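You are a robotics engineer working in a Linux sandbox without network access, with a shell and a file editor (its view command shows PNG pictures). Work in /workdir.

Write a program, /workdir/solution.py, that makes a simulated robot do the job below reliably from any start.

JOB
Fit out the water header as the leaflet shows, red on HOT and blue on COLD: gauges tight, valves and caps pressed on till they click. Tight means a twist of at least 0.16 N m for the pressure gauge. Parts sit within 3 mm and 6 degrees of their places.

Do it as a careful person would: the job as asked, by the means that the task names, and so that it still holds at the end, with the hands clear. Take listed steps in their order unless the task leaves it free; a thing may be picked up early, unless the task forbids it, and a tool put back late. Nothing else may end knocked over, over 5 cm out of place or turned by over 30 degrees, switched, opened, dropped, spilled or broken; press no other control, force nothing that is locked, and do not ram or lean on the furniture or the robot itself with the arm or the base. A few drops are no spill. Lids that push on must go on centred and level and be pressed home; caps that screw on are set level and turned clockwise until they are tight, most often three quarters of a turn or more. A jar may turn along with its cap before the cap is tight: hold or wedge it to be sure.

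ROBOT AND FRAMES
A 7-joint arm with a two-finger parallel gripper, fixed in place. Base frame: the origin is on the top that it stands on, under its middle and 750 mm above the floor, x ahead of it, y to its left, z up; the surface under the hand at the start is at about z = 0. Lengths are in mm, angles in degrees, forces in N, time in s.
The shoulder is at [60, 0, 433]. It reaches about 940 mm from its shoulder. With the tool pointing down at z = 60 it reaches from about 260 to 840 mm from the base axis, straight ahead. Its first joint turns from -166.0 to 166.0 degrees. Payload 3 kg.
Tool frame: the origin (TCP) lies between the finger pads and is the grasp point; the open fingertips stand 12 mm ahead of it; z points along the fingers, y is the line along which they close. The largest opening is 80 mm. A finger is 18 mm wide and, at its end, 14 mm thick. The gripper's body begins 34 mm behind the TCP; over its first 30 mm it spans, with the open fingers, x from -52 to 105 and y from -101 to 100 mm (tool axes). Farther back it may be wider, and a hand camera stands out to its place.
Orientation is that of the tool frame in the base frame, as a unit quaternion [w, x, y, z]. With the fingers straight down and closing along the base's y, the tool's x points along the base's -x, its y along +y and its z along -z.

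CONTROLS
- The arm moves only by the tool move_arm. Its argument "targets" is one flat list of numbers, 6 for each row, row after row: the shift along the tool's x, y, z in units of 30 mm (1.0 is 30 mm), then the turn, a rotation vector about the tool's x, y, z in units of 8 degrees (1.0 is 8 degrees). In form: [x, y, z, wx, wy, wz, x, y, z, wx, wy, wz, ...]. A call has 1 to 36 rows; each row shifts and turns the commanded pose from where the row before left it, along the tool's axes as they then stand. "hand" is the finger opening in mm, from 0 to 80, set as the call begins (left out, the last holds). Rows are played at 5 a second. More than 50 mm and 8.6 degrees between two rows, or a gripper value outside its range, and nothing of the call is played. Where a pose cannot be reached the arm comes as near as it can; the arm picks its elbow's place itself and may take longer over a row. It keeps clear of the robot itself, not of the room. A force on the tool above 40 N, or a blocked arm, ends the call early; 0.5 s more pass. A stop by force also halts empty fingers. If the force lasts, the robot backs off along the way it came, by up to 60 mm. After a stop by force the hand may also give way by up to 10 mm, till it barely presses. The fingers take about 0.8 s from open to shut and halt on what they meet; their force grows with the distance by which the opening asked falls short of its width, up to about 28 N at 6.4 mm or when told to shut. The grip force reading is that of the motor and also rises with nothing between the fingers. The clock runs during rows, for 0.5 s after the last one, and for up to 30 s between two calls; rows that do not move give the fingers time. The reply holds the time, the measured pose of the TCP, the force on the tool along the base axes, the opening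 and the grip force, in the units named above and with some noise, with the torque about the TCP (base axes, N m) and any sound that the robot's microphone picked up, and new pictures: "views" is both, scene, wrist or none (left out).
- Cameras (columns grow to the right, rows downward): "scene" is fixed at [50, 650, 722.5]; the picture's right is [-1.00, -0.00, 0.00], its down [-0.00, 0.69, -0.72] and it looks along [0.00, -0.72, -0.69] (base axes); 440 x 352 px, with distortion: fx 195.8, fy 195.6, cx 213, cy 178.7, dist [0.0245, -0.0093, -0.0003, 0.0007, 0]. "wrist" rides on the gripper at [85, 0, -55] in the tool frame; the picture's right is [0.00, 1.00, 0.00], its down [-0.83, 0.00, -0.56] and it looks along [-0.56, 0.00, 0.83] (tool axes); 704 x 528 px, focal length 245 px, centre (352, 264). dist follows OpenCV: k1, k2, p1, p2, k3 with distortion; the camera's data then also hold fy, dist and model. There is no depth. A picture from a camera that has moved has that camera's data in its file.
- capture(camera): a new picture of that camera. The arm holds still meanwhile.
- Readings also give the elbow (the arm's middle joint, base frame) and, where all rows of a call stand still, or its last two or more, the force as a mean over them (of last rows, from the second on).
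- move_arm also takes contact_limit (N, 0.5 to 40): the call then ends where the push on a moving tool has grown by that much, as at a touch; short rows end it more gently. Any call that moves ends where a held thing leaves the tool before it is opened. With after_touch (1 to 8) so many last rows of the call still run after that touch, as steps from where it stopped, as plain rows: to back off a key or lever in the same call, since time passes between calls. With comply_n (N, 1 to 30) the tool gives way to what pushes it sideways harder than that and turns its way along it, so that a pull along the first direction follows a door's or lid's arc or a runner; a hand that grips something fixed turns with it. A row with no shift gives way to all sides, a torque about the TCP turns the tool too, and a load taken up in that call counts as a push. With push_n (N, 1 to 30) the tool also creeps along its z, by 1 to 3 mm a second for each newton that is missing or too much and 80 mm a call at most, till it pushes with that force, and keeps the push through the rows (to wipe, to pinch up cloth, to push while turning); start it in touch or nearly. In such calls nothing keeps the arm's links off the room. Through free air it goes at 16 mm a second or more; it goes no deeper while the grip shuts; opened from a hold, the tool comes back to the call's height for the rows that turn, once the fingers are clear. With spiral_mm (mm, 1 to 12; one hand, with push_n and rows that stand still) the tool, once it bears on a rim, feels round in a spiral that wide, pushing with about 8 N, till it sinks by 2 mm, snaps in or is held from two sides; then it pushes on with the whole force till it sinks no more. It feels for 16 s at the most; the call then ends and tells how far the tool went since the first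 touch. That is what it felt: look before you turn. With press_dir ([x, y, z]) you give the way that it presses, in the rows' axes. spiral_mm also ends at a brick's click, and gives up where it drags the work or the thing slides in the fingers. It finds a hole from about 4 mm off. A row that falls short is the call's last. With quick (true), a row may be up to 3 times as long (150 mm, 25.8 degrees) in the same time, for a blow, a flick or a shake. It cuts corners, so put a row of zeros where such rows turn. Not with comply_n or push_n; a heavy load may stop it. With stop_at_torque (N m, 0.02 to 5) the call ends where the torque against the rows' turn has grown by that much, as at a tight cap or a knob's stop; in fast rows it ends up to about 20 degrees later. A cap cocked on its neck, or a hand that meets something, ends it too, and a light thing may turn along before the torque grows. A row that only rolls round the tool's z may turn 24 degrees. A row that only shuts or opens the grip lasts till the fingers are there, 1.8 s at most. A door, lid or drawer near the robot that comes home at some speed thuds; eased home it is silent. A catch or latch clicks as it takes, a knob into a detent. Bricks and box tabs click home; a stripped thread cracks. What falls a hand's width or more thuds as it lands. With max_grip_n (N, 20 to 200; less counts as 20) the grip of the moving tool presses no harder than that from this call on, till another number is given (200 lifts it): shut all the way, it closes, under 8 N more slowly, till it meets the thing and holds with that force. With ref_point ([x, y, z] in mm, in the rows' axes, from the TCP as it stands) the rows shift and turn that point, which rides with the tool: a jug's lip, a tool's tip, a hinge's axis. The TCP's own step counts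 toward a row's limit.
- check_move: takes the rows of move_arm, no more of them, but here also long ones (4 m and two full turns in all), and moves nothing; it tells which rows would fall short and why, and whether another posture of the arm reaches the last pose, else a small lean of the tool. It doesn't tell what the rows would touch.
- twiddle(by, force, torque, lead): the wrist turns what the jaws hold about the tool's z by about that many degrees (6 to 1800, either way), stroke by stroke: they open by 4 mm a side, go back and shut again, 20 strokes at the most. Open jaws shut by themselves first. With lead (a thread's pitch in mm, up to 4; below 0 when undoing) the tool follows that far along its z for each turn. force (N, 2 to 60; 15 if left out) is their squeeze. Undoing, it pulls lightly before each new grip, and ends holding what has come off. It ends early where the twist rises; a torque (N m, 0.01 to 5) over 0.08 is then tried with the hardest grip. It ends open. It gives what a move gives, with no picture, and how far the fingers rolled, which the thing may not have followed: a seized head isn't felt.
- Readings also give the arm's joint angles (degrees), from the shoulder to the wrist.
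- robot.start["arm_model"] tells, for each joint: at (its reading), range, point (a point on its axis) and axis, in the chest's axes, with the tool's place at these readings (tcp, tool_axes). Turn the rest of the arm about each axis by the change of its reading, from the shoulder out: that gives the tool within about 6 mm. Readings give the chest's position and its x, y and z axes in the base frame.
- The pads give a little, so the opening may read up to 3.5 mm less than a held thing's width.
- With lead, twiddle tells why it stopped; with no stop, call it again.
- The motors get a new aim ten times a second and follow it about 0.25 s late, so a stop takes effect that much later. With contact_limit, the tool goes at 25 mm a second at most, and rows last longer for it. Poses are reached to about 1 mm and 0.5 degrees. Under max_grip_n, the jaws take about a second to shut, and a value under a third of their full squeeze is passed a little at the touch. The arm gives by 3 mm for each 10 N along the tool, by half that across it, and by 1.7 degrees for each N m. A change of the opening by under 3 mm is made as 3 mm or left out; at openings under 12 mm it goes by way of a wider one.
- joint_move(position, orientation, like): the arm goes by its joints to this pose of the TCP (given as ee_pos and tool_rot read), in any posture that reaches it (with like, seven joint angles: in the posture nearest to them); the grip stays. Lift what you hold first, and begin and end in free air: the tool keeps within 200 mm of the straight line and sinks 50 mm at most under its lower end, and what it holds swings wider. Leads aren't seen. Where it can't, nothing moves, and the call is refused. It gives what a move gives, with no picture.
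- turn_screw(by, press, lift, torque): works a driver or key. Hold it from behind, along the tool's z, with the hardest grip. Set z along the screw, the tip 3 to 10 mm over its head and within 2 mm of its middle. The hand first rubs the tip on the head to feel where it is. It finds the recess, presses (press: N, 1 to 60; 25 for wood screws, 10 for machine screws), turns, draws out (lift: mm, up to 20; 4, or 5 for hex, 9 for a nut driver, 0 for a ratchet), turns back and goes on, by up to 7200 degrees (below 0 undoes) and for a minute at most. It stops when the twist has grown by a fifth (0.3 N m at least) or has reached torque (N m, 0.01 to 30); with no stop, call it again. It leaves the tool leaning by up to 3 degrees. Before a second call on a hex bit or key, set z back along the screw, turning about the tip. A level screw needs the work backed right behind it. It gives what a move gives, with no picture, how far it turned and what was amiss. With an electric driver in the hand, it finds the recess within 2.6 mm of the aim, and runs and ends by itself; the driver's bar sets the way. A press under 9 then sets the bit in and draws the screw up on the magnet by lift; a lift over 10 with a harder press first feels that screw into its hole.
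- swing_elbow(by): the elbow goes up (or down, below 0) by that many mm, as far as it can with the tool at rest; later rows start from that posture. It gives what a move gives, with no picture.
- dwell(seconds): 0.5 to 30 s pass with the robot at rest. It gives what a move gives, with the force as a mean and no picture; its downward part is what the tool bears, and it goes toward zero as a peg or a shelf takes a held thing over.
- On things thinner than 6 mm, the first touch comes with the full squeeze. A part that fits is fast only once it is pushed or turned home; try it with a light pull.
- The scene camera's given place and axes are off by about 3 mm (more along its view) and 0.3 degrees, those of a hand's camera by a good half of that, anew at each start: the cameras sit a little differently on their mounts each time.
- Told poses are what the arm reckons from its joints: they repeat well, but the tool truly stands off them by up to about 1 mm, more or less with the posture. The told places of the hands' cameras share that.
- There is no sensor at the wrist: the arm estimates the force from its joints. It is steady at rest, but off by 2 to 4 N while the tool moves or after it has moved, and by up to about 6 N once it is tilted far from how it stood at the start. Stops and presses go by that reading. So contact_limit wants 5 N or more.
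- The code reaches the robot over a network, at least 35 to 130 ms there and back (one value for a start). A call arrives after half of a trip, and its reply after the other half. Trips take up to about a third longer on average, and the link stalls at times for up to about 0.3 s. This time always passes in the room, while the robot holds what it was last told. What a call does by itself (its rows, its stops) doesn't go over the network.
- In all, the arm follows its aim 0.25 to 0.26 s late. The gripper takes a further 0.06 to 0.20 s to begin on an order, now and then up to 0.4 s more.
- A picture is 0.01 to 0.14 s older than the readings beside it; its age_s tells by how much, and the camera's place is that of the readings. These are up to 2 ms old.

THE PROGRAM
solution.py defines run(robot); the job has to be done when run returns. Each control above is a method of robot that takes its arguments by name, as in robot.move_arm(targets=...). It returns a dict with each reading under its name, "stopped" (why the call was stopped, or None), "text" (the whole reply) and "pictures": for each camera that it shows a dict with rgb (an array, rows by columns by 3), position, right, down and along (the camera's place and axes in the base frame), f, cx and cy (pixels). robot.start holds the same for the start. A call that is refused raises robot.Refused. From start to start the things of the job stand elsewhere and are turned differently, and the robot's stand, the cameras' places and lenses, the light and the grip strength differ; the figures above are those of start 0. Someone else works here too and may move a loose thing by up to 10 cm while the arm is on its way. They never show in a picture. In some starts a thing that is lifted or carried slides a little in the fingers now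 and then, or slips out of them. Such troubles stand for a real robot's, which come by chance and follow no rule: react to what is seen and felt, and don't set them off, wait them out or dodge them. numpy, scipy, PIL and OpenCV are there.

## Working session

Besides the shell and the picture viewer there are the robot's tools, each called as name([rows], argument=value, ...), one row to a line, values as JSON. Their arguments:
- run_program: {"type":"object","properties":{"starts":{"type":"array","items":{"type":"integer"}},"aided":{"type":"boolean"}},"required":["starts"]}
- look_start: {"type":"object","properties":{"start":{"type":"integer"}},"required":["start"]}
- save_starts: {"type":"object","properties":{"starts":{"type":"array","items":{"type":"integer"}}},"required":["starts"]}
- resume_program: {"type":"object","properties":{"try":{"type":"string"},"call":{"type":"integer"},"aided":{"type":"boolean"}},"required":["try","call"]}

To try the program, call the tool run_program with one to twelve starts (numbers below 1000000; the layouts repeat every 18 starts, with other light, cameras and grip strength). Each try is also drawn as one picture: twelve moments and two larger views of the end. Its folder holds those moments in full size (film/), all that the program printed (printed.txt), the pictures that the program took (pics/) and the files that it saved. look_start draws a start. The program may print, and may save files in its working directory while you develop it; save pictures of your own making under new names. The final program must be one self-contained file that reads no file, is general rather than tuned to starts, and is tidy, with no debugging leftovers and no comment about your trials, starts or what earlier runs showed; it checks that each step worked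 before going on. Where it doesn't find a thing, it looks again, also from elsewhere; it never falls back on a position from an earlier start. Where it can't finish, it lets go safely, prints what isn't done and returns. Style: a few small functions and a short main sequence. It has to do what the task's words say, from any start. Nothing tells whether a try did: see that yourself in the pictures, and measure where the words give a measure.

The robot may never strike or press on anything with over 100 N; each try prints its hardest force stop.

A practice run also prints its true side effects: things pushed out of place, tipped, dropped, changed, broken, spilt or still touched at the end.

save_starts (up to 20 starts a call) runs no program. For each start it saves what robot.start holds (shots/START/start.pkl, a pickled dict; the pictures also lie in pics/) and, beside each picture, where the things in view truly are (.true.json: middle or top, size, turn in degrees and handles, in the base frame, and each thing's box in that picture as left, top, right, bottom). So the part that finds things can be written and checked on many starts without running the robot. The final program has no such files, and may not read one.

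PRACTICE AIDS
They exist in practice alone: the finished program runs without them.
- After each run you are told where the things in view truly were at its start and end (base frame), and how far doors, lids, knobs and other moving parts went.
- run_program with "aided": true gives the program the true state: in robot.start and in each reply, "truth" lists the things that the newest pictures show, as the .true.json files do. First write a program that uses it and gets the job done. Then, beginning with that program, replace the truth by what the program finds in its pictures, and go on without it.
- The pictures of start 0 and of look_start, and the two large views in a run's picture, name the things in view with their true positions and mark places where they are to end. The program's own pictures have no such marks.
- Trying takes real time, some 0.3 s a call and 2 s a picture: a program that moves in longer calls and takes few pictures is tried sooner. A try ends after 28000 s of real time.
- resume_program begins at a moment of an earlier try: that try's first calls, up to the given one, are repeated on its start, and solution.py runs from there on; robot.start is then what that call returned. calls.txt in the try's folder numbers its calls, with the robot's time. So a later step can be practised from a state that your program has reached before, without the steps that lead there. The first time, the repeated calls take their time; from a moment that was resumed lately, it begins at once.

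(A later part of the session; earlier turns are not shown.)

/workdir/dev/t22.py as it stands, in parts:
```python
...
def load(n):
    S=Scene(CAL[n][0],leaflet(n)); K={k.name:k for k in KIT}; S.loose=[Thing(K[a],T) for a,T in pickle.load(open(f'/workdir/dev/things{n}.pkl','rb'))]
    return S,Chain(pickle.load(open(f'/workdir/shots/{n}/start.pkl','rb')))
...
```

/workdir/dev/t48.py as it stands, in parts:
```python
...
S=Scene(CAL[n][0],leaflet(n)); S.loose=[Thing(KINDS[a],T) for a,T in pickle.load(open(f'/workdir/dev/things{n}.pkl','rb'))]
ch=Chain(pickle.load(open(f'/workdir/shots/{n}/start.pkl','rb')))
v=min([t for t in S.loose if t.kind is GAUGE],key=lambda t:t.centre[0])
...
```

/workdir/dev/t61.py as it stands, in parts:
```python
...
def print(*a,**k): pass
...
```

```bash
cd /workdir; cat src/f_arm.py
```

```text
# ---------------------------------------------------------------- the arm

STRAIGHT_ELBOW = 32


class Trouble(Exception):
    """A step did not go as it should."""


class Refusal(Trouble):
    """The robot did not take a call."""


class Chain:
    """The arm's kinematics, for many postures at once."""

    def __init__(self, start):
        model, chest = start["arm_model"], pose(start["chest position"])
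        chest[:3, :3] = np.transpose(start["chest axes"])
        self.zero, (self.low, self.high) = np.array(model["at"]), np.transpose(model["range"])
        self.points, self.axes = apply(chest, model["point"]), unit(model["axis"] @ chest[:3, :3].T)
        self.tool = pose(model["tcp"])
        self.tool[:3, :3] = Rotation.from_matrix(np.transpose(model["tool_axes"])).as_matrix()
        self.tool, self.shoulder = chest @ self.tool, self.points[0] * [1, 1, 0]

    def forward(self, joints):
        """The tool's poses, and the joints' points and axes."""
        T, points, axes = np.tile(np.eye(4), (len(joints), 1, 1)), [], []
        for point, axis, angles in zip(self.points, self.axes, np.radians(joints - self.zero).T):
            points.append(T[:, :3, :3] @ point + T[:, :3, 3])
            axes.append(T[:, :3, :3] @ axis)
            link = np.tile(np.eye(4), (len(joints), 1, 1))
            link[:, :3, :3] = Rotation.from_rotvec(angles[:, None] * axis).as_matrix()
            link[:, :3, 3] = point - link[:, :3, :3] @ point
            T = T @ link
        return T @ self.tool, np.stack(points, 1), np.stack(axes, 1)

    def solve(self, goals, like=None):
        """Postures for tool poses, and the degrees that each has to spare (below 0: out of reach)."""
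        goals = np.array(goals)
        bearings = heading((goals[:, :3, 3] - 200 * goals[:, :3, 2] - self.shoulder).T)
        joints = np.tile([0, 20, 0, 120, 0, 40, 0.0] if like is None else like, (len(goals), 1))
        if like is None:
            joints[:, 0], joints[:, 6] = bearings, wrapped(bearings - heading(-goals[:, :3, 0].T))
        near_mast = ramp((bearings + 135) % 360 - 135, 85, 125)
        for turn in range(30):
            tools, points, axes = self.forward(joints)
            swing = Rotation.from_matrix(goals[:, :3, :3] @ tools[:, :3, :3].transpose(0, 2, 1)).as_rotvec()
            miss = np.c_[(goals - tools)[:, :3, 3] / 300, swing]
            J = np.dstack([np.cross(axes, tools[:, None, :3, 3] - points) / 300, axes]).transpose(0, 2, 1)
            round_the_mast = np.outer(near_mast * np.clip(8 * joints[:, 1], -35, 70), np.eye(7)[2])
            drift = np.radians(round_the_mast - joints) * [0, 0, 0.5, 0, 0.05, 0, 0] * (turn < 24)
            rest = miss - (J @ drift[..., None])[..., 0]
            step = drift + (J.transpose(0, 2, 1) @ np.linalg.solve(
                J @ J.transpose(0, 2, 1) + 1e-3 * np.eye(6), rest[..., None]))[..., 0]
            joints += np.degrees(step / np.maximum(1, 2 * abs(step).max(1, keepdims=True)))
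        joints[:, 6] = wrapped(joints[:, 6] + 45) - 45
        spare = np.minimum(joints - self.low, self.high - joints)
        forearm = np.linspace(points[:, 3], points[:, 5], 12)
        off_mast = np.linalg.norm((forearm - MAST)[..., :2], axis=2).min(0) - 122
        spare = np.c_[spare, joints[:, 3] - STRAIGHT_ELBOW, off_mast / 2]
        return joints, np.where(np.linalg.norm(miss, axis=1) < 0.003, spare.min(1), -99)


class Arm:
    """The robot's controls in terms of poses; aim is the pose that it was last told."""

    def __init__(self, robot):
        self.robot, self.chain, self.readings = robot, Chain(robot.start), dict(robot.start)
        self.aim, self.heard = self.pose, ""

    @property
    def pose(self):
        T = pose(self.readings["ee_pos"])
        T[:3, :3] = Rotation.from_quat(np.roll(self.readings["tool_rot"], -1)).as_matrix()
        return T

    @property
    def joints(self):
        return np.array(self.readings["joint angles"], float)

    @property
    def gap(self):
        return self.readings["finger_gap"]

    @property
    def force(self):
        return self.readings["wrist_force"][2]

    def call(self, control, aim=None, **options):
        try:
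            reply = getattr(self.robot, control)(**options)
        except self.robot.Refused as refusal:
            raise Refusal(f"a call was refused: {refusal}") from None
        self.readings.update(reply)
        self.heard += str(reply.get("heard", ""))
        self.aim = self.aim if aim is None else aim
        if reply["stopped"] or not alike(self.aim, self.pose, 2, 1):
            self.aim = self.pose
        if "left the tool" in (reply["stopped"] or ""):
            raise Trouble("the part slipped out of the fingers")
        return reply

    def follow(self, path, step=45.0, **options):
        """Move through the poses; returns the last reply, which tells of a stop."""
        path = spaced([self.aim, *path], step)
        path.append(path[-1])
        rows = [np.r_[apply(inverse(A), B[:3, 3]) / 30, turn_between(A, B) / 8] for A, B in zip(path, path[1:])]
        for first in range(0, len(rows), 36):
            last = min(first + 36, len(rows))
            reply = self.call("move_arm", path[last], targets=np.ravel(rows[first:last]).tolist(), **options)
            if reply["stopped"]:
                break
        return reply

    def move(self, *path, **options):
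        """A move through free air."""
        stopped = self.follow(path, **options)["stopped"]
        if stopped:
            raise Trouble(f"a move was stopped: {stopped}")
        if not alike(path[-1], self.pose, 5, 3):
            raise Trouble("a move fell short")

    def bear_on(self, by):
        """Shift the aim while the tool may be held back; returns the upward force on it."""
        aim = shifted(self.aim, by)
        if not self.follow([aim, aim])["stopped"]:
            self.aim = aim
        return self.force

    def reach(self, goal, joints):
        """Go by the joints to a pose in the given posture, in legs short enough to be taken straight.
        A leg that is refused is gone along the same way, with the elbow left to the robot."""
        postures = np.linspace(self.joints, joints, int(abs(joints - self.joints).max() / 65) + 2)
        for last, posture, tool in zip(postures, postures[1:], [*self.chain.forward(postures)[0][1:-1], goal]):
            quaternion = np.roll(Rotation.from_matrix(tool[:3, :3]).as_quat(), 1)
            try:
                reply = self.call("joint_move", tool, position=tool[:3, 3].tolist(),
                                  orientation=quaternion.tolist(), like=posture.tolist())
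            except Refusal:
                print("REFUSED", np.round(posture))  #DBG
                self.move(*self.chain.forward(np.linspace(last, posture, 9))[0][1:-1], tool)
                continue
            if reply["stopped"]:
                raise Trouble(f"a move was stopped: {reply['stopped']}")

    def lift(self, goal):
        """Straight up; by the joints where the arm is folded so far that its elbow would swing out."""
        path = spaced([self.aim, goal], 60)[1:]
        postures = self.chain.solve(path, self.joints)[0]
        if postures[:, 3].max() < 150 or alike(self.aim, goal, 20, 5):
            self.move(goal)
        else:
            for tool, posture in zip(path, postures):
                self.reach(tool, posture)

    def picture(self):
        return self.call("capture", camera="wrist")["pictures"]["wrist"]

    def grip(self, opening):
        self.call("move_arm", targets=[0.0] * 6, hand=float(opening))
        return self.gap
```

```bash
cd /workdir; cat src/g_plan.py
```

```text
# ---------------------------------------------------------------- planning

NEVER = np.inf
ABOVE_ALL = 395


class Field:
    """Distances from some pieces, up to 24 mm, on a grid."""

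    def __init__(self, pieces, cell):
        self.corners = np.vstack([piece.corners for piece in pieces])
        self.cell, self.low = cell, self.corners.min(0) - 25
        axes = [np.arange(low, high + 25 + cell, cell, np.float32) for low, high in zip(self.low, self.corners.max(0))]
        x, y, z = np.meshgrid(*axes, indexing="ij", sparse=True)
        self.values = np.float32(24)
        for piece in pieces:
            faces = np.float32(np.c_[piece.normals, piece.offsets])
            outside = functools.reduce(np.maximum, (a * x + b * y + c * z - d for a, b, c, d in faces))
            self.values = np.minimum(self.values, outside)

    def __call__(self, *coordinates):
        return self.values[tuple(np.clip((c - np.float32(low)) / self.cell + 0.5, 0, size - 1).astype(np.int32)
                                 for c, low, size in zip(coordinates, self.low, self.values.shape))]


FINGER = Field(finger_pieces(0)[4:], 0.7)
BODY = Field([taper(((-25, 25), (-100, 101), -104), ((-19, 19), (-101, 101), -35)),
              taper(((-33, 33), (-35, 35), -106), ((-20, 20), (-35, 35), -35)),
              block(BLACK, (-52, -20), (-16, 16), (-82, -45)),
              taper(((-14, 14), (-14, 14), -25), ((-14, 14), (-14, 14), 1), CAMERA_IN_TOOL),
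              taper(((20, 40), (-6, 6), -96), ((72, 92), (-6, 6), -68)),
              drum(WHITE, -170, -106, 46, sides=16),
              block(WHITE, (-33, 33), (-90, 0), (-145, -104)), block(WHITE, (-8, 8), (0, 104), (-120, -60))], 2.0)


def hand_room(tools, gap, points):
    """For each tool pose, how far the fingers and the gripper's body keep from the points."""
    rooms = []
    points = np.float32(np.r_[points, [[0, 0, -999]]].T)
    for T in np.float32(tools):
        x, y, z = T[:3, :3].T @ (points - T[:3, 3:])
        near = (abs(x - 25) < 105) & (abs(y) < 125) & (abs(z + 80) < 116)
        x, y, z = x[near], y[near], z[near]
        rooms.append((FINGER(x, abs(y) - gap / 2, z).min(initial=24), BODY(x, y, z).min(initial=24)))
    return np.transpose(rooms)


class Planner:
    """Rates the poses of the hand among the things of the scene, but for one that it handles."""

    def __init__(self, chain, scene, without=None, coming=()):
        self.chain, self.scene = chain, scene
        self.points = np.vstack([scene.obstacles(without), *(thing.points for thing in coming)])
        self.tree = cKDTree(self.points[::2], balanced_tree=False)

    def near(self, tools):
        places = np.asarray(tools)[:, :3, 3]
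        return self.points[((self.points > places.min(0) - (200, 200, 90)) & (self.points < places.max(0) + 220)).all(1)]

    def arm_room(self, joints):
        """How far the wrist and the forearm keep from the bench and all on it."""
        tools, points, axes = self.chain.forward(joints)
        wrist, elbow, side, tcp, back = points[:, 5], points[:, 3], axes[:, 5], tools[:, :3, 3], -tools[:, :3, 2]
        balls = ((tcp + back * 180, 52), (tcp + back * 210, 60), (wrist, 65), (wrist + 60 * side, 60),
                 (wrist - 60 * side, 60), (0.7 * wrist + 0.3 * elbow, 105), (0.4 * wrist + 0.6 * elbow, 95))
        return np.min([np.minimum(self.tree.query(centre, distance_upper_bound=150)[0], centre[:, 2]) - radius
                       for centre, radius in balls], axis=0)

    def costs(self, tools, gap):
        """How tight and how awkward each tool pose is."""
        def tight(room, least, ample):
            return np.where(room < least, NEVER, 6 * ramp(room, ample, least) ** 2)

        fingers, body = hand_room(tools, gap, self.near(tools))
        costs = tight(fingers, 1.2, 9) + tight(body, 3, 18)
        free = costs < NEVER
        if free.any():
            joints, spare = self.chain.solve(np.concatenate([pose(Z * up) @ np.array(tools)[free] for up in (0, 70, 150)]))
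            joints, (there, above, far_above) = joints[:free.sum()], spare.reshape(3, -1)
            costs[free] += (tight(self.arm_room(joints), 2, 30) + tight(np.minimum(there, above), 1.5, 20)
                            + 4 * ramp(far_above, 8, 0) + 3 * ramp(abs(joints[:, 6] + 45), 110, 160))
        return costs

    def room(self, tools, gap, load):
        """How far the hand and the points of its load keep from everything, over all the poses."""
        carried = np.vstack([apply(T, load) for T in tools])
        return min(hand_room(tools, gap, self.near(tools)).min(), carried[:, 2].min(),
                   self.tree.query(carried, distance_upper_bound=30)[0].min())

    def raised(self, tool, height, like=None):
        """The tool at a height, drawn outward if the arm cannot fold so far; also its posture and what that has to spare."""
        outward = unit((tool[:3, 3] - self.chain.shoulder) * [1, 1, 0])
        tools = [shifted(tool, Z * max(0, height - tool[2, 3]) + outward * by) for by in (0, 25, 50, 75, -30, -60)]
        joints, spare = self.chain.solve(tools, like)
        best = np.argmax(np.minimum(spare, 3))
        return tools[best], joints[best], spare[best]

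    def route(self, start, joints, goal, gap, load):
        """The lowest clear way across for the hand and its load: its two ends, and the posture at the second."""
        for height in range(int(min(start[2, 3], goal[2, 3])), 460, 25):
            up, first, _ = self.raised(start, height, joints) if height > start[2, 3] else (start, joints, 0)
            over, last, spare = self.raised(goal, height)
            steps = np.linspace(first, last, int(abs(last - first).max() / 2) + 2)
            slants = [spaced([low, high], 8)[1:] for low, high in ((start, up), (goal, over)) if (low != high)[:2, 3].any()]
            if spare > 0 and all(self.room(slant, gap, load) > 5 for slant in slants):
                if height > ABOVE_ALL or (self.room(self.chain.forward(steps)[0], gap, load) > 16
                                          and self.arm_room(steps).min() > 6):
                    return up, over, last
        raise Trouble("no clear way for the hand")


def headroom(tool, gap):
    """How far the hand may come down before it is too near the bench."""
    finger = FINGER.corners + Y * gap / 2
    return min(apply(tool, np.r_[finger, finger * [1, -1, 1]])[:, 2].min() - 3, apply(tool, BODY.corners)[:, 2].min() - 6)


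class Grasp:
    """A way to take a thing: the tool's pose, the opening, and the thing's pose in the hand.
    Pads that come at it with a skew turn it as they shut."""

    def __init__(self, thing, hold, yaw, pitch, roll=0, aside=0, play=18, skew=0):
        self.thing, self.way, kind = thing, (hold, yaw, pitch, roll, aside, play, skew), thing.kind
        self.pitch, self.roll, self.skew, endwise = pitch, roll, skew, hold not in kind.holds
        self.width = kind.length if endwise else kind.width
        self.opening = min(self.width + play, 79)
        pads = apply(thing.pose, Z * hold)
        square = hand_pose(pads, yaw, pitch, roll) @ pose((aside, 0, -PAD_Z))
        tool = pose(pads, skew * unit(np.cross(thing.pose[:3, 2], square[:3, 1]))) @ shifted(square, -pads)
        rise = max(-headroom(tool, self.opening), 0 if thing.on_end else 2.5)
        self.tool, self.held = shifted(tool, Z * rise), inverse(shifted(square, Z * rise)) @ thing.pose
        self.cost = abs(pitch) / 15 + abs(roll) / 6 + abs(aside) / 2 + max(18 - play, 0) / 5 + abs(skew) / 3
        self.cost += 3 if endwise else 0.3 * kind.holds.index(hold)
        for T, half in ((self.held, self.width / 2 + 2), (inverse(self.tool) @ thing.pose, self.opening / 2 - 2)):
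            x, y, z = apply(T, kind.shape.points).T
            if rise > 7 or z.min() < -30 or ((abs(x) < 9.5) & (abs(y) > half) & (z < 12.5)).any():
                self.cost = NEVER

    @property
    def lean(self):
        return angle_between(self.held[:3, 2], -Z)

    @property
    def upright(self):
        """The pitch of the hand at which the held thing stands upright."""
        return heading(-self.held[[2, 0], 2])

    @property
    def fit_for_seating(self):
        """Whether the part is held near its top, between the pads, and straight enough for the camera to place it."""
        kind, pads = self.thing.kind, apply(inverse(self.held), Z * PAD_Z)
        lean, aside = (3, 2.6) if kind is GAUGE else (33, 7) if kind is CAP else (19, 7)
        return (not self.skew and self.lean < lean and self.upright < 20 and abs(pads[:2]).max() < aside
                and -8 < pads[2] - kind.holds[0] < 12)


def ways_to_take(thing):
    """Lists of arguments for Grasp: the plain ones, those for cramped places, and the last resorts."""
    kind, along, pitches = thing.kind, heading(thing.pose[:, 2]), range(-45, 46, 15)
    product, skews = itertools.product, (-30, -20, -10, 10, 20, 30)
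    if thing.on_end:
        holds, yaws = kind.holds[:1] if thing.tilt < 90 else kind.holds, heading(thing.pose[:, 0]) + np.arange(0, 360, 7.5)
        return (product(holds, yaws[::2], pitches), product(holds, yaws, pitches, [0], (-2.5, 0, 2.5), [10]),
                product(holds, yaws[::2], pitches, [0], [0], [20], () if kind in STUBS.values() else skews))
    across = kind.holds, (along, along + 180), pitches
    endwise = [kind.length / 2] * (kind in (CAP, *VALVES.values())), (along - 90, along + 90), pitches
    return ([*product(*across), *product(*endwise)],
            [*product(*across, range(-16, 17, 8), (-2.5, 0, 2.5), [10]), *product(*endwise, [0], (-2.5, 0, 2.5), [10])],
            product(*across[:2], np.arange(-45, 46, 7.5), range(-16, 17, 8), [0], [24], skews))


def grasps(planner, thing):
    """The ways in which the hand can take a thing, the easiest first."""
    found = []
    for ways, enough in zip(ways_to_take(thing), (4, 13, NEVER)):
        fresh = [grasp for way in ways if (grasp := Grasp(thing, *way)).cost < NEVER]
        for opening in {grasp.opening for grasp in fresh}:
            batch = [grasp for grasp in fresh if grasp.opening == opening]
            for grasp, cost in zip(batch, planner.costs([grasp.tool for grasp in batch], opening)):
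                grasp.cost += cost
        found += [grasp for grasp in fresh if grasp.cost < NEVER]
        if any(grasp.cost < enough for grasp in found):
            break
    return sorted(found, key=lambda grasp: grasp.cost)


def seating(planner, grasp, seat):
    """The cost and the pose of the tool that best brings a part, held so, to its seat."""
    spins = [0] if grasp.thing.kind in VALVES.values() else range(0, 360, 15)
    tools = [seat @ pose(turn=Z * spin) @ inverse(grasp.held) for spin in spins]
    costs = planner.costs(tools, grasp.opening) + [angle_between(-T[:3, 0], planner.scene.header[:3, 1]) / 60 for T in tools]
    return costs.min(), tools[costs.argmin()]


def lowered(tool, kind, held, spot):
    """The tool, turned as it is, where the held thing touches the bench at a spot."""
    return resting(kind, tool @ held, spot) @ inverse(held)


def letting_go(grasp):
    """The cost and the pitch at which to set a thing down: upright if that can be, else lying."""
    kind, options = grasp.thing.kind, [(NEVER, 0)]
    for pitch in (np.clip(grasp.upright, -52, 52), *range(-45, 46, 15)):
        tool = lowered(hand_pose(0 * Z, 0, pitch, grasp.roll), kind, grasp.held, 0 * Z)
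        tilt = Thing(kind, tool @ grasp.held).tilt
        if headroom(tool, grasp.opening) > -1.5:
            if tilt < kind.sway:
                options.append((tilt / 5, pitch))
            elif abs(tilt - 90) < 20 and (pitch == grasp.pitch or grasp.thing.tilt > 110):
                options.append((5 + abs(tilt - 90) / 5, pitch))
    return min(options)


def free_spots(planner, near):
    """Places on the bench with room around them and in easy reach, the best first."""
    grid = np.dstack(np.meshgrid(np.arange(BENCH_X[0] + 100, BENCH_X[1] - 100, 20), np.arange(BENCH_Y[0] + 100, -90, 20), 0))
    spots = apply(planner.scene.header, grid.reshape(-1, 3))
    room = cKDTree(planner.points[::3, :2]).query(spots[:, :2])[0]
    reach = np.linalg.norm(spots - planner.chain.shoulder, axis=1)
    costs = 6 * ramp(room, 130, 45) + (abs(reach - 480) / 130) ** 2 + np.linalg.norm(spots - near, axis=1) / 400
    costs[room < 45] = NEVER
    while costs.min() < NEVER:
        yield costs.min(), spots[costs.argmin()]
        costs[np.linalg.norm(spots - spots[costs.argmin()], axis=1) < 60] = NEVER


def landing(planner, grasp):
    """The tool pose at which to set a thing down so that it is easy to take again."""
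    kind, pitch, options = grasp.thing.kind, letting_go(grasp)[1], [(NEVER, None)]
    for cost, spot in free_spots(planner, grasp.thing.centre):
        if cost > min(option[0] for option in options):
            break
        tools = [lowered(hand_pose(spot, yaw, pitch, grasp.roll), kind, grasp.held, spot) for yaw in range(0, 360, 15)]
        things = [Thing(kind, tool @ grasp.held) for tool in tools]
        again = [hand_pose(apply(t.pose, Z * kind.holds[0]), *((heading(-t.pose[:, 0]), 0) if t.tilt < 45 else
                                                               (heading(t.pose[:, 2]), -45))) for t in things]
        turns = [np.linalg.norm(turn_between(grasp.tool, tool)) / 200 for tool in tools]
        options += zip(cost + planner.costs(tools, grasp.opening) + planner.costs(again, grasp.opening) + turns, tools)
    cost, tool = min(options, key=lambda option: option[0])
    if cost == NEVER:
        raise Trouble(f"no room to set the {kind.name} down")
    return tool
```

```bash
cd /workdir; cat src/h_job.py
```

```text
# ---------------------------------------------------------------- looking about

class Scout:
    """Moves the hand about the bench and keeps the scene up to date. While it holds a part, grasp tells how."""

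    def __init__(self, robot):
        self.arm, self.scene, self.grasp, self.strays = Arm(robot), None, None, []
        self.grey, self.mount = grey_of([robot.start["pictures"]["wrist"]]), np.eye(4)

    def planner(self, without=None, coming=()):
        return Planner(self.arm.chain, self.scene, without, coming)

    def look(self):
        return View(self.arm.picture(), self.arm.gap, self.grey, self.mount)

    def rise(self, by):
        """Straight up, as far as the arm can."""
        self.arm.follow([shifted(self.arm.aim, Z * by)])

    def travel(self, goal, opening=None):
        """Up, across and down to a pose in free air, and there in the posture that was planned."""
        arm, planner, gap = self.arm, self.planner(), max(self.arm.gap, opening or 0)
        load = apply(self.grasp.held, self.scene.held.kind.shape.dots[::3, :3]) if self.grasp else [0 * Z]
        for _ in range(3):
            up, over, joints = planner.route(arm.aim, arm.joints, goal, gap, load)
            if alike(up, arm.aim, 1, 1):
                break
            arm.lift(up)
        if opening and abs(opening - arm.gap) > 3:
            arm.grip(opening)
        if abs(joints - arm.joints).max() > 12:
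            arm.reach(over, joints)
            arm.move(goal)
        else:
            arm.move(over, over, goal)

    def sweep(self, radius, bearings):
        """Pictures from high above, in an arc around the robot."""
        arm, pictures = self.arm, []
        for bearing in bearings:
            tool = hand_pose(arm.chain.shoulder + towards(bearing) * radius + Z * 400, bearing, -15)
            with contextlib.suppress(Trouble):
                arm.reach(tool, arm.chain.solve([tool])[0][0])
            pictures.append(arm.picture())
        return pictures

    def survey(self):
        """Find the header, measure the camera's mount on it, and find the parts."""
        bearings = np.linspace(-75, 112.5, 6)
        self.arm.grip(80)
        self.rise(400 - self.arm.aim[2, 3])
        for radius, order in ((450, bearings), (560, bearings[::-1] - 18), (380, bearings + 18)):
            pictures = self.sweep(radius, order)
            self.grey = grey_of(pictures)
            views = [View(picture, 80, self.grey) for picture in pictures]
            header = find_header(views)
            if header is not None:
                break
        else:
            raise Trouble("the header was not found")
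        self.scene = Scene(header, find_leaflet(views, header))
        for yaw in (180, 90, 0):
            with contextlib.suppress(Trouble):
                self.travel(header @ hand_pose((50, 0, 170), yaw))
                views.append(self.look())
        header, self.mount = calibrate(views, header)
        for view in views:
            view.set_mount(self.mount)
        self.scene = Scene(header, find_leaflet(views, header))
        for x in (380, -290):
            with contextlib.suppress(Trouble):
                views.append(self.look_down(apply(header, (x, -60, 0)), heading(header[:, 1])))
        self.scene.update(views)
        self.search(lambda: not any(map(self.scene.missing, KIT)), apply(header, -Y * 250), turns=[90])

    def look_down(self, spot, yaw):
        """A view of the bench around a spot, as nearly towards yaw as the arm allows."""
        outward = spot * [1, 1, 0] - self.arm.chain.shoulder
        spot = self.arm.chain.shoulder + unit(outward) * np.clip(np.linalg.norm(outward), 300, 680)
        turns = np.arange(-180, 180, 30)
        tools = [hand_pose(spot + Z * 270, yaw + turn, -10) for turn in turns]
        self.travel(tools[np.argmin(self.planner().costs(tools, 80) + abs(turns) / 30)], 80)
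        return self.look()

    def search(self, content, near, within=np.inf, turns=(90, 210, 330)):
        """Look over the bench, from a point outward and then from other sides, until content."""
        spots = apply(self.scene.header, [(x, y, 0) for x in range(-400, 600, 225) for y in (0, -190, -400)])
        spots = [near, *spots[np.linalg.norm(spots - self.arm.chain.shoulder, axis=1) < 900]]
        for turn, spot in itertools.product(turns, sorted(spots, key=lambda spot: np.linalg.norm(spot - near))):
            if not content() and np.linalg.norm(spot - near) < within:
                with contextlib.suppress(Trouble):
                    self.scene.update([self.look_down(spot, heading(self.scene.header[:, 0]) + turn)])

    def find(self, kind):
        """The loose parts of a kind. What has got away is sought first, since it may be in the hand's way."""
        def found():
            return [thing for thing in self.scene.loose if thing.kind is kind]

        while self.strays:
            stray, place = self.strays.pop()
            self.search(lambda: not self.scene.missing(stray), place * [1, 1, 0], 220, (90, 250))
        self.search(found, self.arm.aim[:3, 3] * [1, 1, 0])
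        if not found():
            raise Trouble(f"no {kind.name} was found")
        return found()


# ---------------------------------------------------------------- taking and setting down

class Handler(Scout):
    """Takes loose parts and sets them down."""

    def __init__(self, robot):
        super().__init__(robot)
        self.failed, self.weighed, self.parked = [], [], []

    def options(self, thing, seat=None, coming=()):
        """Ways to take a thing, as (cost, grasp, whether it can go straight to the seat)."""
        planner, found = self.planner(thing, coming), []
        parked = any(np.linalg.norm(thing.centre - spot) < 40 for spot in self.parked)
        for grasp in grasps(planner, thing):
            if found and grasp.cost > min(option[0] for option in found):
                break
            cost = grasp.cost + 6 * sum(alike(grasp.tool, tool, 10, 20) for tool in self.failed)
            if seat is not None and grasp.fit_for_seating:
                found.append((cost + grasp.lean / 10 + seating(planner, grasp, seat)[0], grasp, True))
            down = letting_go(grasp)[0]
            found.append((cost + 5 + down + 20 * (down >= 5 and parked and thing.tilt < 110), grasp, False))
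        return sorted((option for option in found if option[0] < NEVER), key=lambda option: option[0])

    def close_on(self, grasp):
        """Come down gently on a thing from just above and shut the fingers on it."""
        arm = self.arm
        arm.move(shifted(grasp.tool, Z * 50))
        arm.follow([grasp.tool], step=5, contact_limit=8)
        if not alike(arm.pose, grasp.tool, 3, 3) or not -3.5 < arm.grip(0) - grasp.width < 2.5:
            arm.grip(grasp.opening)
            raise Trouble(f"the fingers did not get hold of the {grasp.thing.kind.name}")
        grasp.held = shifted(grasp.held, (inverse(arm.pose) @ grasp.tool)[:3, 3] * [1, 0, 1])
        self.grasp, self.scene.held = grasp, grasp.thing

    def take(self, grasp):
        """Look again from close by and take the thing; False if it is no longer as it was."""
        hold, yaw, *way = grasp.way
        self.failed.append(grasp.tool)
        self.travel(shifted(grasp.tool, Z * 65), grasp.opening)
        thing = self.scene.recheck(self.look(), grasp.thing)
        if thing is None:
            print("MOVED", grasp.thing.kind.name, grasp.thing.centre)  #DBG
            self.strays.append((grasp.thing.kind, grasp.thing.centre))
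            self.failed.pop()
            return False
        if not thing.on_end:
            yaw += heading(thing.pose[:, 2]) - heading(grasp.thing.pose[:, 2])
        grasp = Grasp(thing, hold, yaw, *way)
        if grasp.cost + self.planner(thing).costs([grasp.tool], grasp.opening)[0] == NEVER:
            return False
        self.close_on(grasp)
        self.failed.pop()
        self.scene.loose.remove(thing)
        self.arm.move(shifted(self.arm.aim, Z * 30), step=10)
        return True

    def holds_part(self):
        return self.grasp is not None and abs(self.arm.gap - self.grasp.width) < 6

    def look_at_held(self):
        """A view past the held part, from which its pose in the fingers is brought up to date."""
        view, kind = self.look(), self.scene.held.kind
        if not self.holds_part():
            raise Trouble(f"the {kind.name} is no longer in the fingers")
        self.grasp.held = find_in_hand(view, kind, self.grasp.held)
        view.hide(kind.shape, view.tool @ self.grasp.held)
        return view

    def let_go(self):
        opening, self.grasp, self.scene.held = self.grasp.opening, None, None
        self.arm.grip(opening)
        self.arm.move(shifted(self.arm.aim, Z * 45), step=15)

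    def set_down(self):
        """Set the held part down in a free place, upright where that can be."""
        arm, kind, planned = self.arm, self.scene.held.kind, None
        while planned is None or not alike(planned, self.grasp.held, 3, 3):
            planned, tool = self.grasp.held, landing(self.planner(), self.grasp)
            self.travel(shifted(tool, Z * 25))
            self.look_at_held()
        arm.follow([shifted(tool, -Z * 5)], step=3, contact_limit=5)
        self.scene.loose.append(come_to_rest(Thing(kind, arm.pose @ self.grasp.held)))
        self.weighed.append(self.scene.loose[-1])
        self.parked.append(self.scene.loose[-1].centre)
        self.let_go()

    def clear_away(self, thing):
        """Move a part to a free place; if the hand cannot get at it, its nearest neighbour that it can."""
        parts = [other for other in self.scene.loose if other.kind is not RACK]
        for other in sorted(parts, key=lambda other: np.linalg.norm(other.centre - thing.centre))[:4]:
            for _, grasp, _ in self.options(other)[:1]:
                print("clear", other.kind.name, apply(inverse(self.scene.header), other.centre), grasp.way)  #DBG
                if self.take(grasp):
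                    self.set_down()
                return
        raise Trouble(f"the hand cannot get at the {thing.kind.name}")

    def shut_in(self, thing, coming):
        """Whether a part is out of the hand's reach, or will be much harder to take once the coming ones are fitted."""
        def cost(extra):
            return min((option[0] for option in self.options(thing, None, extra)), default=NEVER)

        later = cost(coming)
        return later > 14 and later >= cost(()) + 3

    def make_room(self, to_do):
        """Move away the loose parts that would be shut in by the time that their turn comes."""
        for thing in [thing for thing in self.scene.loose if thing not in self.weighed]:
            self.weighed.append(thing)
            turn = max((n for n, step in enumerate(to_do) if step.kind is thing.kind), default=0)
            if turn and np.linalg.norm(thing.centre - self.scene.header[:3, 3]) < 330:
                coming = [Thing(step.kind, step.seat) for step in to_do[:turn]]
                for _ in range(3):
                    if thing not in self.scene.loose or not self.shut_in(thing, coming):
                        break
                    try:
                        self.clear_away(thing)
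                    except Trouble as trouble:
                        print(f"Making room: {trouble}.")
                        self.recover()

    def fetch(self, step):
        """Get a part into the hand, held so that it can go on its seat."""
        for _ in range(12):
            things = self.find(step.kind)
            options = [option for thing in things for option in self.options(thing, step.seat)]
            if not options:
                self.clear_away(things[0])
                continue
            cost, grasp, ready = min(options, key=lambda option: option[0])
            print("take", step.name, apply(inverse(self.scene.header), grasp.thing.centre), round(grasp.thing.tilt), np.round(grasp.way), round(cost, 1), ready)  #DBG
            if self.take(grasp):
                if ready:
                    return
                self.set_down()
        raise Trouble(f"no {step.kind.name} could be brought upright into the hand")

    def recover(self):
        """After a mishap: get the hand clear, and set down what it still holds or note where that was lost."""
        for _ in range(4):
            with contextlib.suppress(Trouble):
                self.rise(40)
                if self.holds_part():
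                    self.set_down()
                elif self.grasp:
                    self.strays.append((self.scene.held.kind, self.arm.aim[:3, 3]))
                self.grasp = self.scene.held = None
                return
        raise Trouble("the arm could not be brought clear")

    def withdraw(self):
        """Leave the hand empty and clear. A part for which no free place was found is put down right below."""
        with contextlib.suppress(Trouble):
            self.recover()
        with contextlib.suppress(Trouble):
            if self.holds_part():
                self.arm.follow([shifted(self.arm.aim, -Z * self.arm.aim[2, 3])], step=4, contact_limit=5)
                self.let_go()
            self.rise(80)


# ---------------------------------------------------------------- fitting

class Fitter(Handler):
    """Fits the parts to the header."""

    def foot(self):
        return (self.arm.pose @ self.grasp.held)[2, 3]

    def aim_at(self, step):
        """Bring the held part over the mouth of its seat; returns the tool's pose with the part seated."""
        arm, above, planned = self.arm, Z * (step.mouth - step.seat[2, 3]), None
        while planned is None or not alike(planned, self.grasp.held, 3, 4):
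            planned, (cost, tool) = self.grasp.held, seating(self.planner(), self.grasp, step.seat)
            if cost == NEVER or not self.grasp.fit_for_seating:
                raise Trouble(f"the {step.kind.name} sits askew in the fingers")
            self.travel(shifted(tool, above + Z * 30))
            arm.move(shifted(tool, above + Z * 16))
            view = self.look_at_held()
        foot = apply(header_near(view, self.scene.header, step.seat), step.seat[:3, 3])
        print("   site", foot - step.seat[:3, 3])  #DBG
        if step.kind is not GAUGE:
            tool = tool @ planned @ inverse(self.grasp.held)
        return shifted(tool, foot - (tool @ self.grasp.held)[:3, 3])

    def put_on(self, step):
        """Start the held part on its seat. If it meets the rim, look again, and try farther and nearer, where
        the camera is least sure. Feel round only on the header itself, since a valve or a stub would give way."""
        arm = self.arm
        for attempt, farther in enumerate((0, 0, 1.5, -1.5, 3, -3)):
            tool = self.aim_at(step)
            tried = shifted(tool, -farther * unit(tool[:3, 0] * [1, 1, 0]))
            arm.move(shifted(tried, Z * (step.mouth - step.seat[2, 3] + 8)))
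            arm.follow([tried], step=2, contact_limit=7)
            if self.foot() > step.entered and attempt and step.kind in (GAUGE, *VALVES.values()):
                arm.call("move_arm", targets=[0.0] * 12, push_n=9, spiral_mm=5, press_dir=(-tool[2, :3]).tolist())
            print("   foot", self.foot(), "mouth", step.mouth, "seat", step.seat[2, 3])  #DBG
            if self.foot() < step.entered:
                return tool
        raise Trouble(f"the {step.kind.name} did not go on")

    def press(self, step, tool):
        """Push the held part down, harder bit by bit, until it clicks or bears the full push; True if it is home."""
        arm, clicks = self.arm, step.kind not in STUBS.values()
        for _ in range(14):
            by = (tool - arm.pose)[:3, 3] * [0.7, 0.7, 0] - Z * (3 if arm.force < 12 else 2)
            if "snap" in arm.heard or arm.bear_on(by) > (29 if clicks else 11):
                break
        print("   pressed", self.foot(), arm.heard, arm.force)  #DBG
        home = "snap" in arm.heard or self.foot() < step.seat[2, 3] + 2.5
        arm.follow([shifted(tool, Z * (arm.pose - tool)[2, 3])])
        self.let_go()
        return home

    def screw(self):
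        """Turn the held gauge until the twist has risen to what counts as tight."""
        for _ in range(5):
            reply = self.arm.call("twiddle", by=720, force=15, lead=1.5, torque=0.25)
            tight = "twist" in (reply["stopped"] or "")
            if tight:
                break
        print("   screwed", self.foot(), tight)  #DBG
        self.grasp.opening = 79
        self.let_go()
        return tight

    def inspect(self, step):
        """A view of the step's seat, and the part that stands on it, home or not, if there is one."""
        view = self.look()
        self.scene.explain([view])
        return view, find_on_seat(view, step)

    def retake(self, step):
        """Take hold of a part that stands on its seat already; returns the tool's pose with it seated, or None."""
        front = heading(self.scene.header[:, 1])
        self.travel(hand_pose(apply(step.seat, Z * (step.kind.length + 50)), front), step.kind.width + 18)
        _, thing = self.inspect(step)
        if thing is None:
            return None
        front += wrapped(heading(thing.pose[:, 0]) - heading(step.seat[:, 0])) * (step.kind in VALVES.values())
        grasp = Grasp(thing, step.kind.holds[0], front, 0)
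        self.close_on(grasp)
        tool = seating(self.planner(), grasp, step.seat)[1] if step.kind in VALVES.values() else grasp.tool
        self.arm.move(shifted(tool, Z * (self.arm.aim - tool)[2, 3]))
        return tool

    def fit_part(self, step):
        """Do one step and see that the part sits as it should. One that does not is pushed or turned once more,
        and if that fails too, taken off and started anew."""
        arm, fast, tries_on_seat = self.arm, False, 0
        for attempt in range(9):
            try:
                at_seat = attempt and np.linalg.norm((arm.aim - step.seat)[:2, 3]) < 60
                tool = self.retake(step) if at_seat else None
                if tool is None:
                    self.fetch(step)
                arm.heard = ""
                if tool is None or (tries_on_seat > 1 and not fast):
                    fast, tries_on_seat = False, 0
                    tool = self.put_on(step)
                tries_on_seat += 1
                fast |= self.screw() if step.kind is GAUGE else self.press(step, tool)
                view, thing = self.inspect(step)
                if thing: print("   seen", step.name, (inverse(step.seat) @ thing.pose)[:3, 3], turn_between(step.seat, thing.pose))  #DBG
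                if fast and thing and sits_home(thing, step):
                    self.scene.fitted.append(Thing(step.kind, step.seat))
                    if step.cap:
                        step.cap.seat = shifted(step.cap.seat, lean_of(view, self.scene.header, step))
                    return
                print("NOT HOME", step.name, fast)  #DBG
            except Trouble as trouble:
                print(f"The {step.name}: {trouble}.")
                self.recover()
        raise Trouble(f"{step.name} could not be fitted")


def run(robot):
    fitter, to_do = Fitter(robot), steps(np.eye(4))
    try:
        fitter.survey()
        to_do = steps(fitter.scene.header)
        while to_do:
            fitter.make_room(to_do)
            fitter.fit_part(to_do[0])
            to_do.pop(0)
    except Trouble as trouble:
        print(f"Stopped: {trouble}.")
    fitter.withdraw()
    print("Not done: " + ", ".join(step.name for step in to_do) if to_do else "All parts are fitted.")
```

```bash
cd /workdir; ls shots | head -50; ls shots/7 shots/7/pics; cat dev/lib.py | head -80; ls runs; ls runs/033* | head -30
```

```text
0
1
10
11
12
13
14
15
16
17
2
3
4
5
6
7
8
9
shots/7:
pics
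start.pkl

shots/7/pics:
000_scene.json
000_scene.png
000_scene.true.json
000_wrist.json
000_wrist.png
000_wrist.true.json
import sys,glob,json,os
src=''.join(open(f).read() for f in sorted(glob.glob('/workdir/src/*.py')))
exec(compile(src,'allsrc','exec'))
np.set_printoptions(precision=2,suppress=True,linewidth=160)
def loadpic(path):
    c=json.load(open(path+'.json')); c['rgb']=cv2.imread(path+'.png')[:,:,::-1].copy(); return c
def pics(run):
    return [f[:-4] for f in sorted(glob.glob(f'/workdir/runs/{run}/pics/*wrist.png'),key=lambda f:int(os.path.basename(f).split('_')[0]))]
def overlay(view,items,sc=2,crop=None,found=False,gain=1.2):
    im=cv2.resize(np.clip(view.rgb[:,:,::-1]*255*gain,0,255).astype(np.uint8),None,fx=sc,fy=sc,interpolation=cv2.INTER_CUBIC)
    for shape,T in items:
        pts,out,a,b=shape.outline(apply(inverse(T),view.camera[:3,3]),view.focal)
        for p in view.project(apply(T,pts)):
            if abs(p).max()<2000: cv2.circle(im,tuple((((p+.5)*sc-.5)*16).astype(int)),8,(0,255,0),-1,cv2.LINE_AA,4)
        if found:
            P,q,n,w=find_borders(view,shape,T,3)
            for p in q[w>.3]: cv2.circle(im,tuple((((p+.5)*sc-.5)*16).astype(int)),8,(255,0,255),-1,cv2.LINE_AA,4)
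    if crop: im=im[int(crop[1]*sc):int(crop[3]*sc),int(crop[0]*sc):int(crop[2]*sc)]
    return im
def grid(ims,nc,name='a'):
    ims=list(ims)
    while len(ims)%nc: ims.append(ims[0]*0)
    cv2.imwrite(f'/workdir/view/{name}.png',np.vstack([np.hstack(ims[i:i+nc]) for i in range(0,len(ims),nc)]))
def runof(n): return f'009_start{n}' if n<9 else f'010_start{n}'
def views(n,sel=slice(None)):
    P=[loadpic(p) for p in pics(runof(n))]; g=grey_of(P[1:7]); return [View(p,80,g) for p in P[sel]]
HPOS={0:(418.13,134.39,44.86),1:(452.95,169.27,44.95),2:(312.53,313.02,45.02),3:(200.05,441.2,90),4:(522.45,100.5,45.11),5:(420.83,134.5,44.92),6:(415.75,205.48,45.17),7:(438.76,-250,0),8:(438.88,98.12,0),9:(441.65,-199.56,.19),10:(437.24,98.88,0),11:(454.71,169.43,45),12:(439.88,-99.74,.09),13:(517.67,97.64,44.82),14:(486.81,133.72,45.06),15:(440.51,-150.51,0),16:(380.13,169.5,45.11),17:(441.1,-248.65,.22)}
def H0(n): x,y,a=HPOS[n]; return pose((x,y,0),Z*(a-90))
import pickle
CAL=pickle.load(open('/workdir/dev/calib.pkl','rb'))
def cviews(n,sel=slice(None)):
    V=views(n,sel)
    for v in V: v.set_mount(CAL[n][1])
    return V
def truth(n):
    out={}
    for f in glob.glob(f'/workdir/shots/{n}/pics/*.true.json'):
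        t=json.load(open(f)); t=t['things'] if isinstance(t,dict) else t
        for x in t: out[(x['name'],tuple(x.get('centre',x.get('top',[]))))]=x
    return list(out.values())
def compare(scene,n):
    tr=truth(n); used=set(); out=[]
    for t in scene.loose:
        c=t.centre; best=min(tr,key=lambda x:np.linalg.norm(np.array(x['centre'])-c))
        e=np.linalg.norm(np.array(best['centre'])[:2]-c[:2])
        ok=e<(9 if 'valve' in t.kind.name else 3) and all(w in best['name'] for w in t.kind.name.split())
        if ok and 'valve' in t.kind.name: ok=abs(wrapped(heading(t.pose[:,2])-best['yaw']+90))<6 and abs(t.tilt-90)<10
        elif ok: ok=t.tilt<3
        if ok: used.add(id(best))
        elif e>30 and (t.tilt<1 and t.kind in (GAUGE,CAP) or t.kind is VALVES[BLUE] and abs(t.tilt-90)<5): pass
        elif t.kind is RACK and e<3: pass
        else: out.append(f'{t.kind.name} {c.round()} tilt {t.tilt:.0f}'+(f' (near {best["name"]} {e:.1f})' if e<30 else ''))
    return out,[(x['name'],x['centre']) for x in tr if id(x) not in used]

def leaflet(n):
    f=f'/workdir/dev/leaf{n}.pkl'
    if not os.path.exists(f): pickle.dump(find_leaflet(cviews(n,slice(1,10)),CAL[n][0]),open(f,'wb'))
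    return pickle.load(open(f,'rb'))
KINDS={k.name:k for k in KIT}
def runlog(run):
    P=pickle.load(open(f'/workdir/runs/{run}/pics.pkl','rb')); F=pics(run)[1:]
    for p,f in zip(P,F): p['file']=f
    return P
def viewof(p): return View(loadpic(p['file']),p['gap'],p['grey'],p['mount'])
def sceneof(p,run):
    S=Scene(p['header'],np.eye(4)); S.furniture=pickle.load(open(f'/workdir/runs/{run}/survey.pkl','rb'))[4]
    S.loose=[Thing(KINDS[a],T) for a,T in p['loose']]; S.fitted=[Thing(KINDS[a],T) for a,T in p['fitted']]
    if p['held']: S.held=Thing(KINDS[p['held'][0]],p['held'][3])
    return S
def truth_near(p,kind,c):
    t=[x for x in p['truth'] or [] if all(w in x['name'] for w in kind.name.split())]
    return min(t,key=lambda x:np.linalg.norm(np.array(x['centre'])-c),default=None)
002_start1
003_start1
004_start1
005_start1
006_start1
007_start1
008_start0
008_start1
008_start2
008_start3
008_start4
008_start5
009_start0
009_start1
009_start2
009_start3
009_start4
009_start5
009_start6
009_start7
009_start8
010_start10
010_start11
010_start12
010_start13
010_start14
010_start15
010_start16
010_start17
010_start9
011_start1
012_start1
013_start0
014_start1
015_start1
016_start1
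017_start1
018_start0
018_start1
019_start1
020_start1
020_start12
020_start5
020_start8
021_start12
022_start1
022_start12
022_start2
022_start5
023_start2
024_start2
025_start2
026_start12
026_start16
026_start2
026_start5
027_start12
027_start15
027_start16
027_start2
028_start2
029_start3
030_start2
030_start3
030_start4
030_start8
031_start3
032_start0
032_start3
032_start4
032_start6
033_start1
033_start10
033_start11
033_start13
033_start14
033_start17
033_start7
033_start9
runs/033_start1:
calls.txt
film
film.png
log.txt
pics
pics.pkl
printed.txt
solution.py
survey.pkl

runs/033_start10:
calls.txt
film
film.png
log.txt
pics
pics.pkl
printed.txt
solution.py
survey.pkl

runs/033_start11:
calls.txt
film
film.png
log.txt
pics
pics.pkl
printed.txt
```

```bash
cd /workdir; cat > dev/t63.py <<'E'
import cv2,numpy as np,json,pickle
ims=[]
for n in range(18):
    im=cv2.imread(f'/workdir/shots/{n}/pics/000_scene.png'); c=json.load(open(f'/workdir/shots/{n}/pics/000_scene.json'))
    s=pickle.load(open(f'/workdir/shots/{n}/start.pkl','rb'))
    print(n,np.round(c['position']),np.round(c['along'],2),im.shape,np.round(s['ee_pos']),np.round(s['tool_rot'],2))
    im=cv2.resize(im,(440,352)); cv2.putText(im,str(n),(5,25),0,0.8,(0,0,255),2); ims.append(im)
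for k in range(2):
    a=ims[9*k:9*k+9]
    cv2.imwrite(f'/workdir/view/s{k}.png',np.vstack([np.hstack(a[i:i+3]) for i in range(0,9,3)]))
E
python3 dev/t63.py
```

```text
0 [ 50. 650. 722.] [ 0.   -0.72 -0.69] (352, 440, 3) [ 332. -297.  336.] [0. 0. 1. 0.]
1 [ 400. -500.  723.] [ 0.13  0.62 -0.77] (352, 440, 3) [382. 380. 319.] [0. 0. 1. 0.]
2 [400. 500. 722.] [-0.23 -0.42 -0.88] (352, 440, 3) [480. -70. 354.] [0. 0. 1. 0.]
3 [400. 650. 722.] [ 0.05 -0.39 -0.92] (352, 440, 3) [366. 331. 367.] [0. 0. 1. 0.]
4 [ 400. -500.  722.] [ 0.03  0.62 -0.78] (352, 440, 3) [289. 274. 357.] [ 0. -0.  1.  0.]
5 [ 50. 500. 563.] [ 0.48 -0.42 -0.77] (352, 440, 3) [481. -63. 315.] [0. 0. 1. 0.]
6 [ 400. -500.  723.] [ 0.21  0.66 -0.73] (352, 440, 3) [397. 292. 268.] [ 0. -0.  1.  0.]
7 [ 400. -650.  562.] [-0.3   0.35 -0.89] (352, 440, 3) [ 222. -379.  276.] [0. 0. 1. 0.]
8 [  50. -650.  722.] [ 0.07  0.68 -0.73] (352, 440, 3) [539.  34. 322.] [0. 0. 1. 0.]
9 [220. 500. 562.] [-0.14 -0.69 -0.71] (352, 440, 3) [ 478. -132.  306.] [0. 0. 1. 0.]
10 [  50. -500.  722.] [ 0.51  0.21 -0.83] (352, 440, 3) [ 454. -325.  319.] [0. 0. 1. 0.]
11 [400. 650. 722.] [-0.27 -0.55 -0.79] (352, 440, 3) [ 464. -142.  298.] [0. 0. 1. 0.]
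12 [  50. -500.  722.] [ 0.46  0.26 -0.85] (352, 440, 3) [ 442. -199.  325.] [-0.  0.  1.  0.]
13 [400. 650. 563.] [-0.11 -0.76 -0.64] (352, 440, 3) [ 332. -278.  284.] [-0. -0.  1.  0.]
14 [ 220. -650.  723.] [ 0.49  0.67 -0.56] (352, 440, 3) [336. 299. 366.] [0. 0. 1. 0.]
15 [ 400. -650.  722.] [ 0.27  0.43 -0.86] (352, 440, 3) [ 229. -406.  314.] [0. 0. 1. 0.]
16 [ 400. -500.  723.] [ 0.04  0.66 -0.75] (352, 440, 3) [424. 298. 364.] [0. 0. 1. 0.]
17 [ 220. -500.  723.] [ 0.43  0.19 -0.88] (352, 440, 3) [484. -26. 349.] [0. 0. 1. 0.]
```

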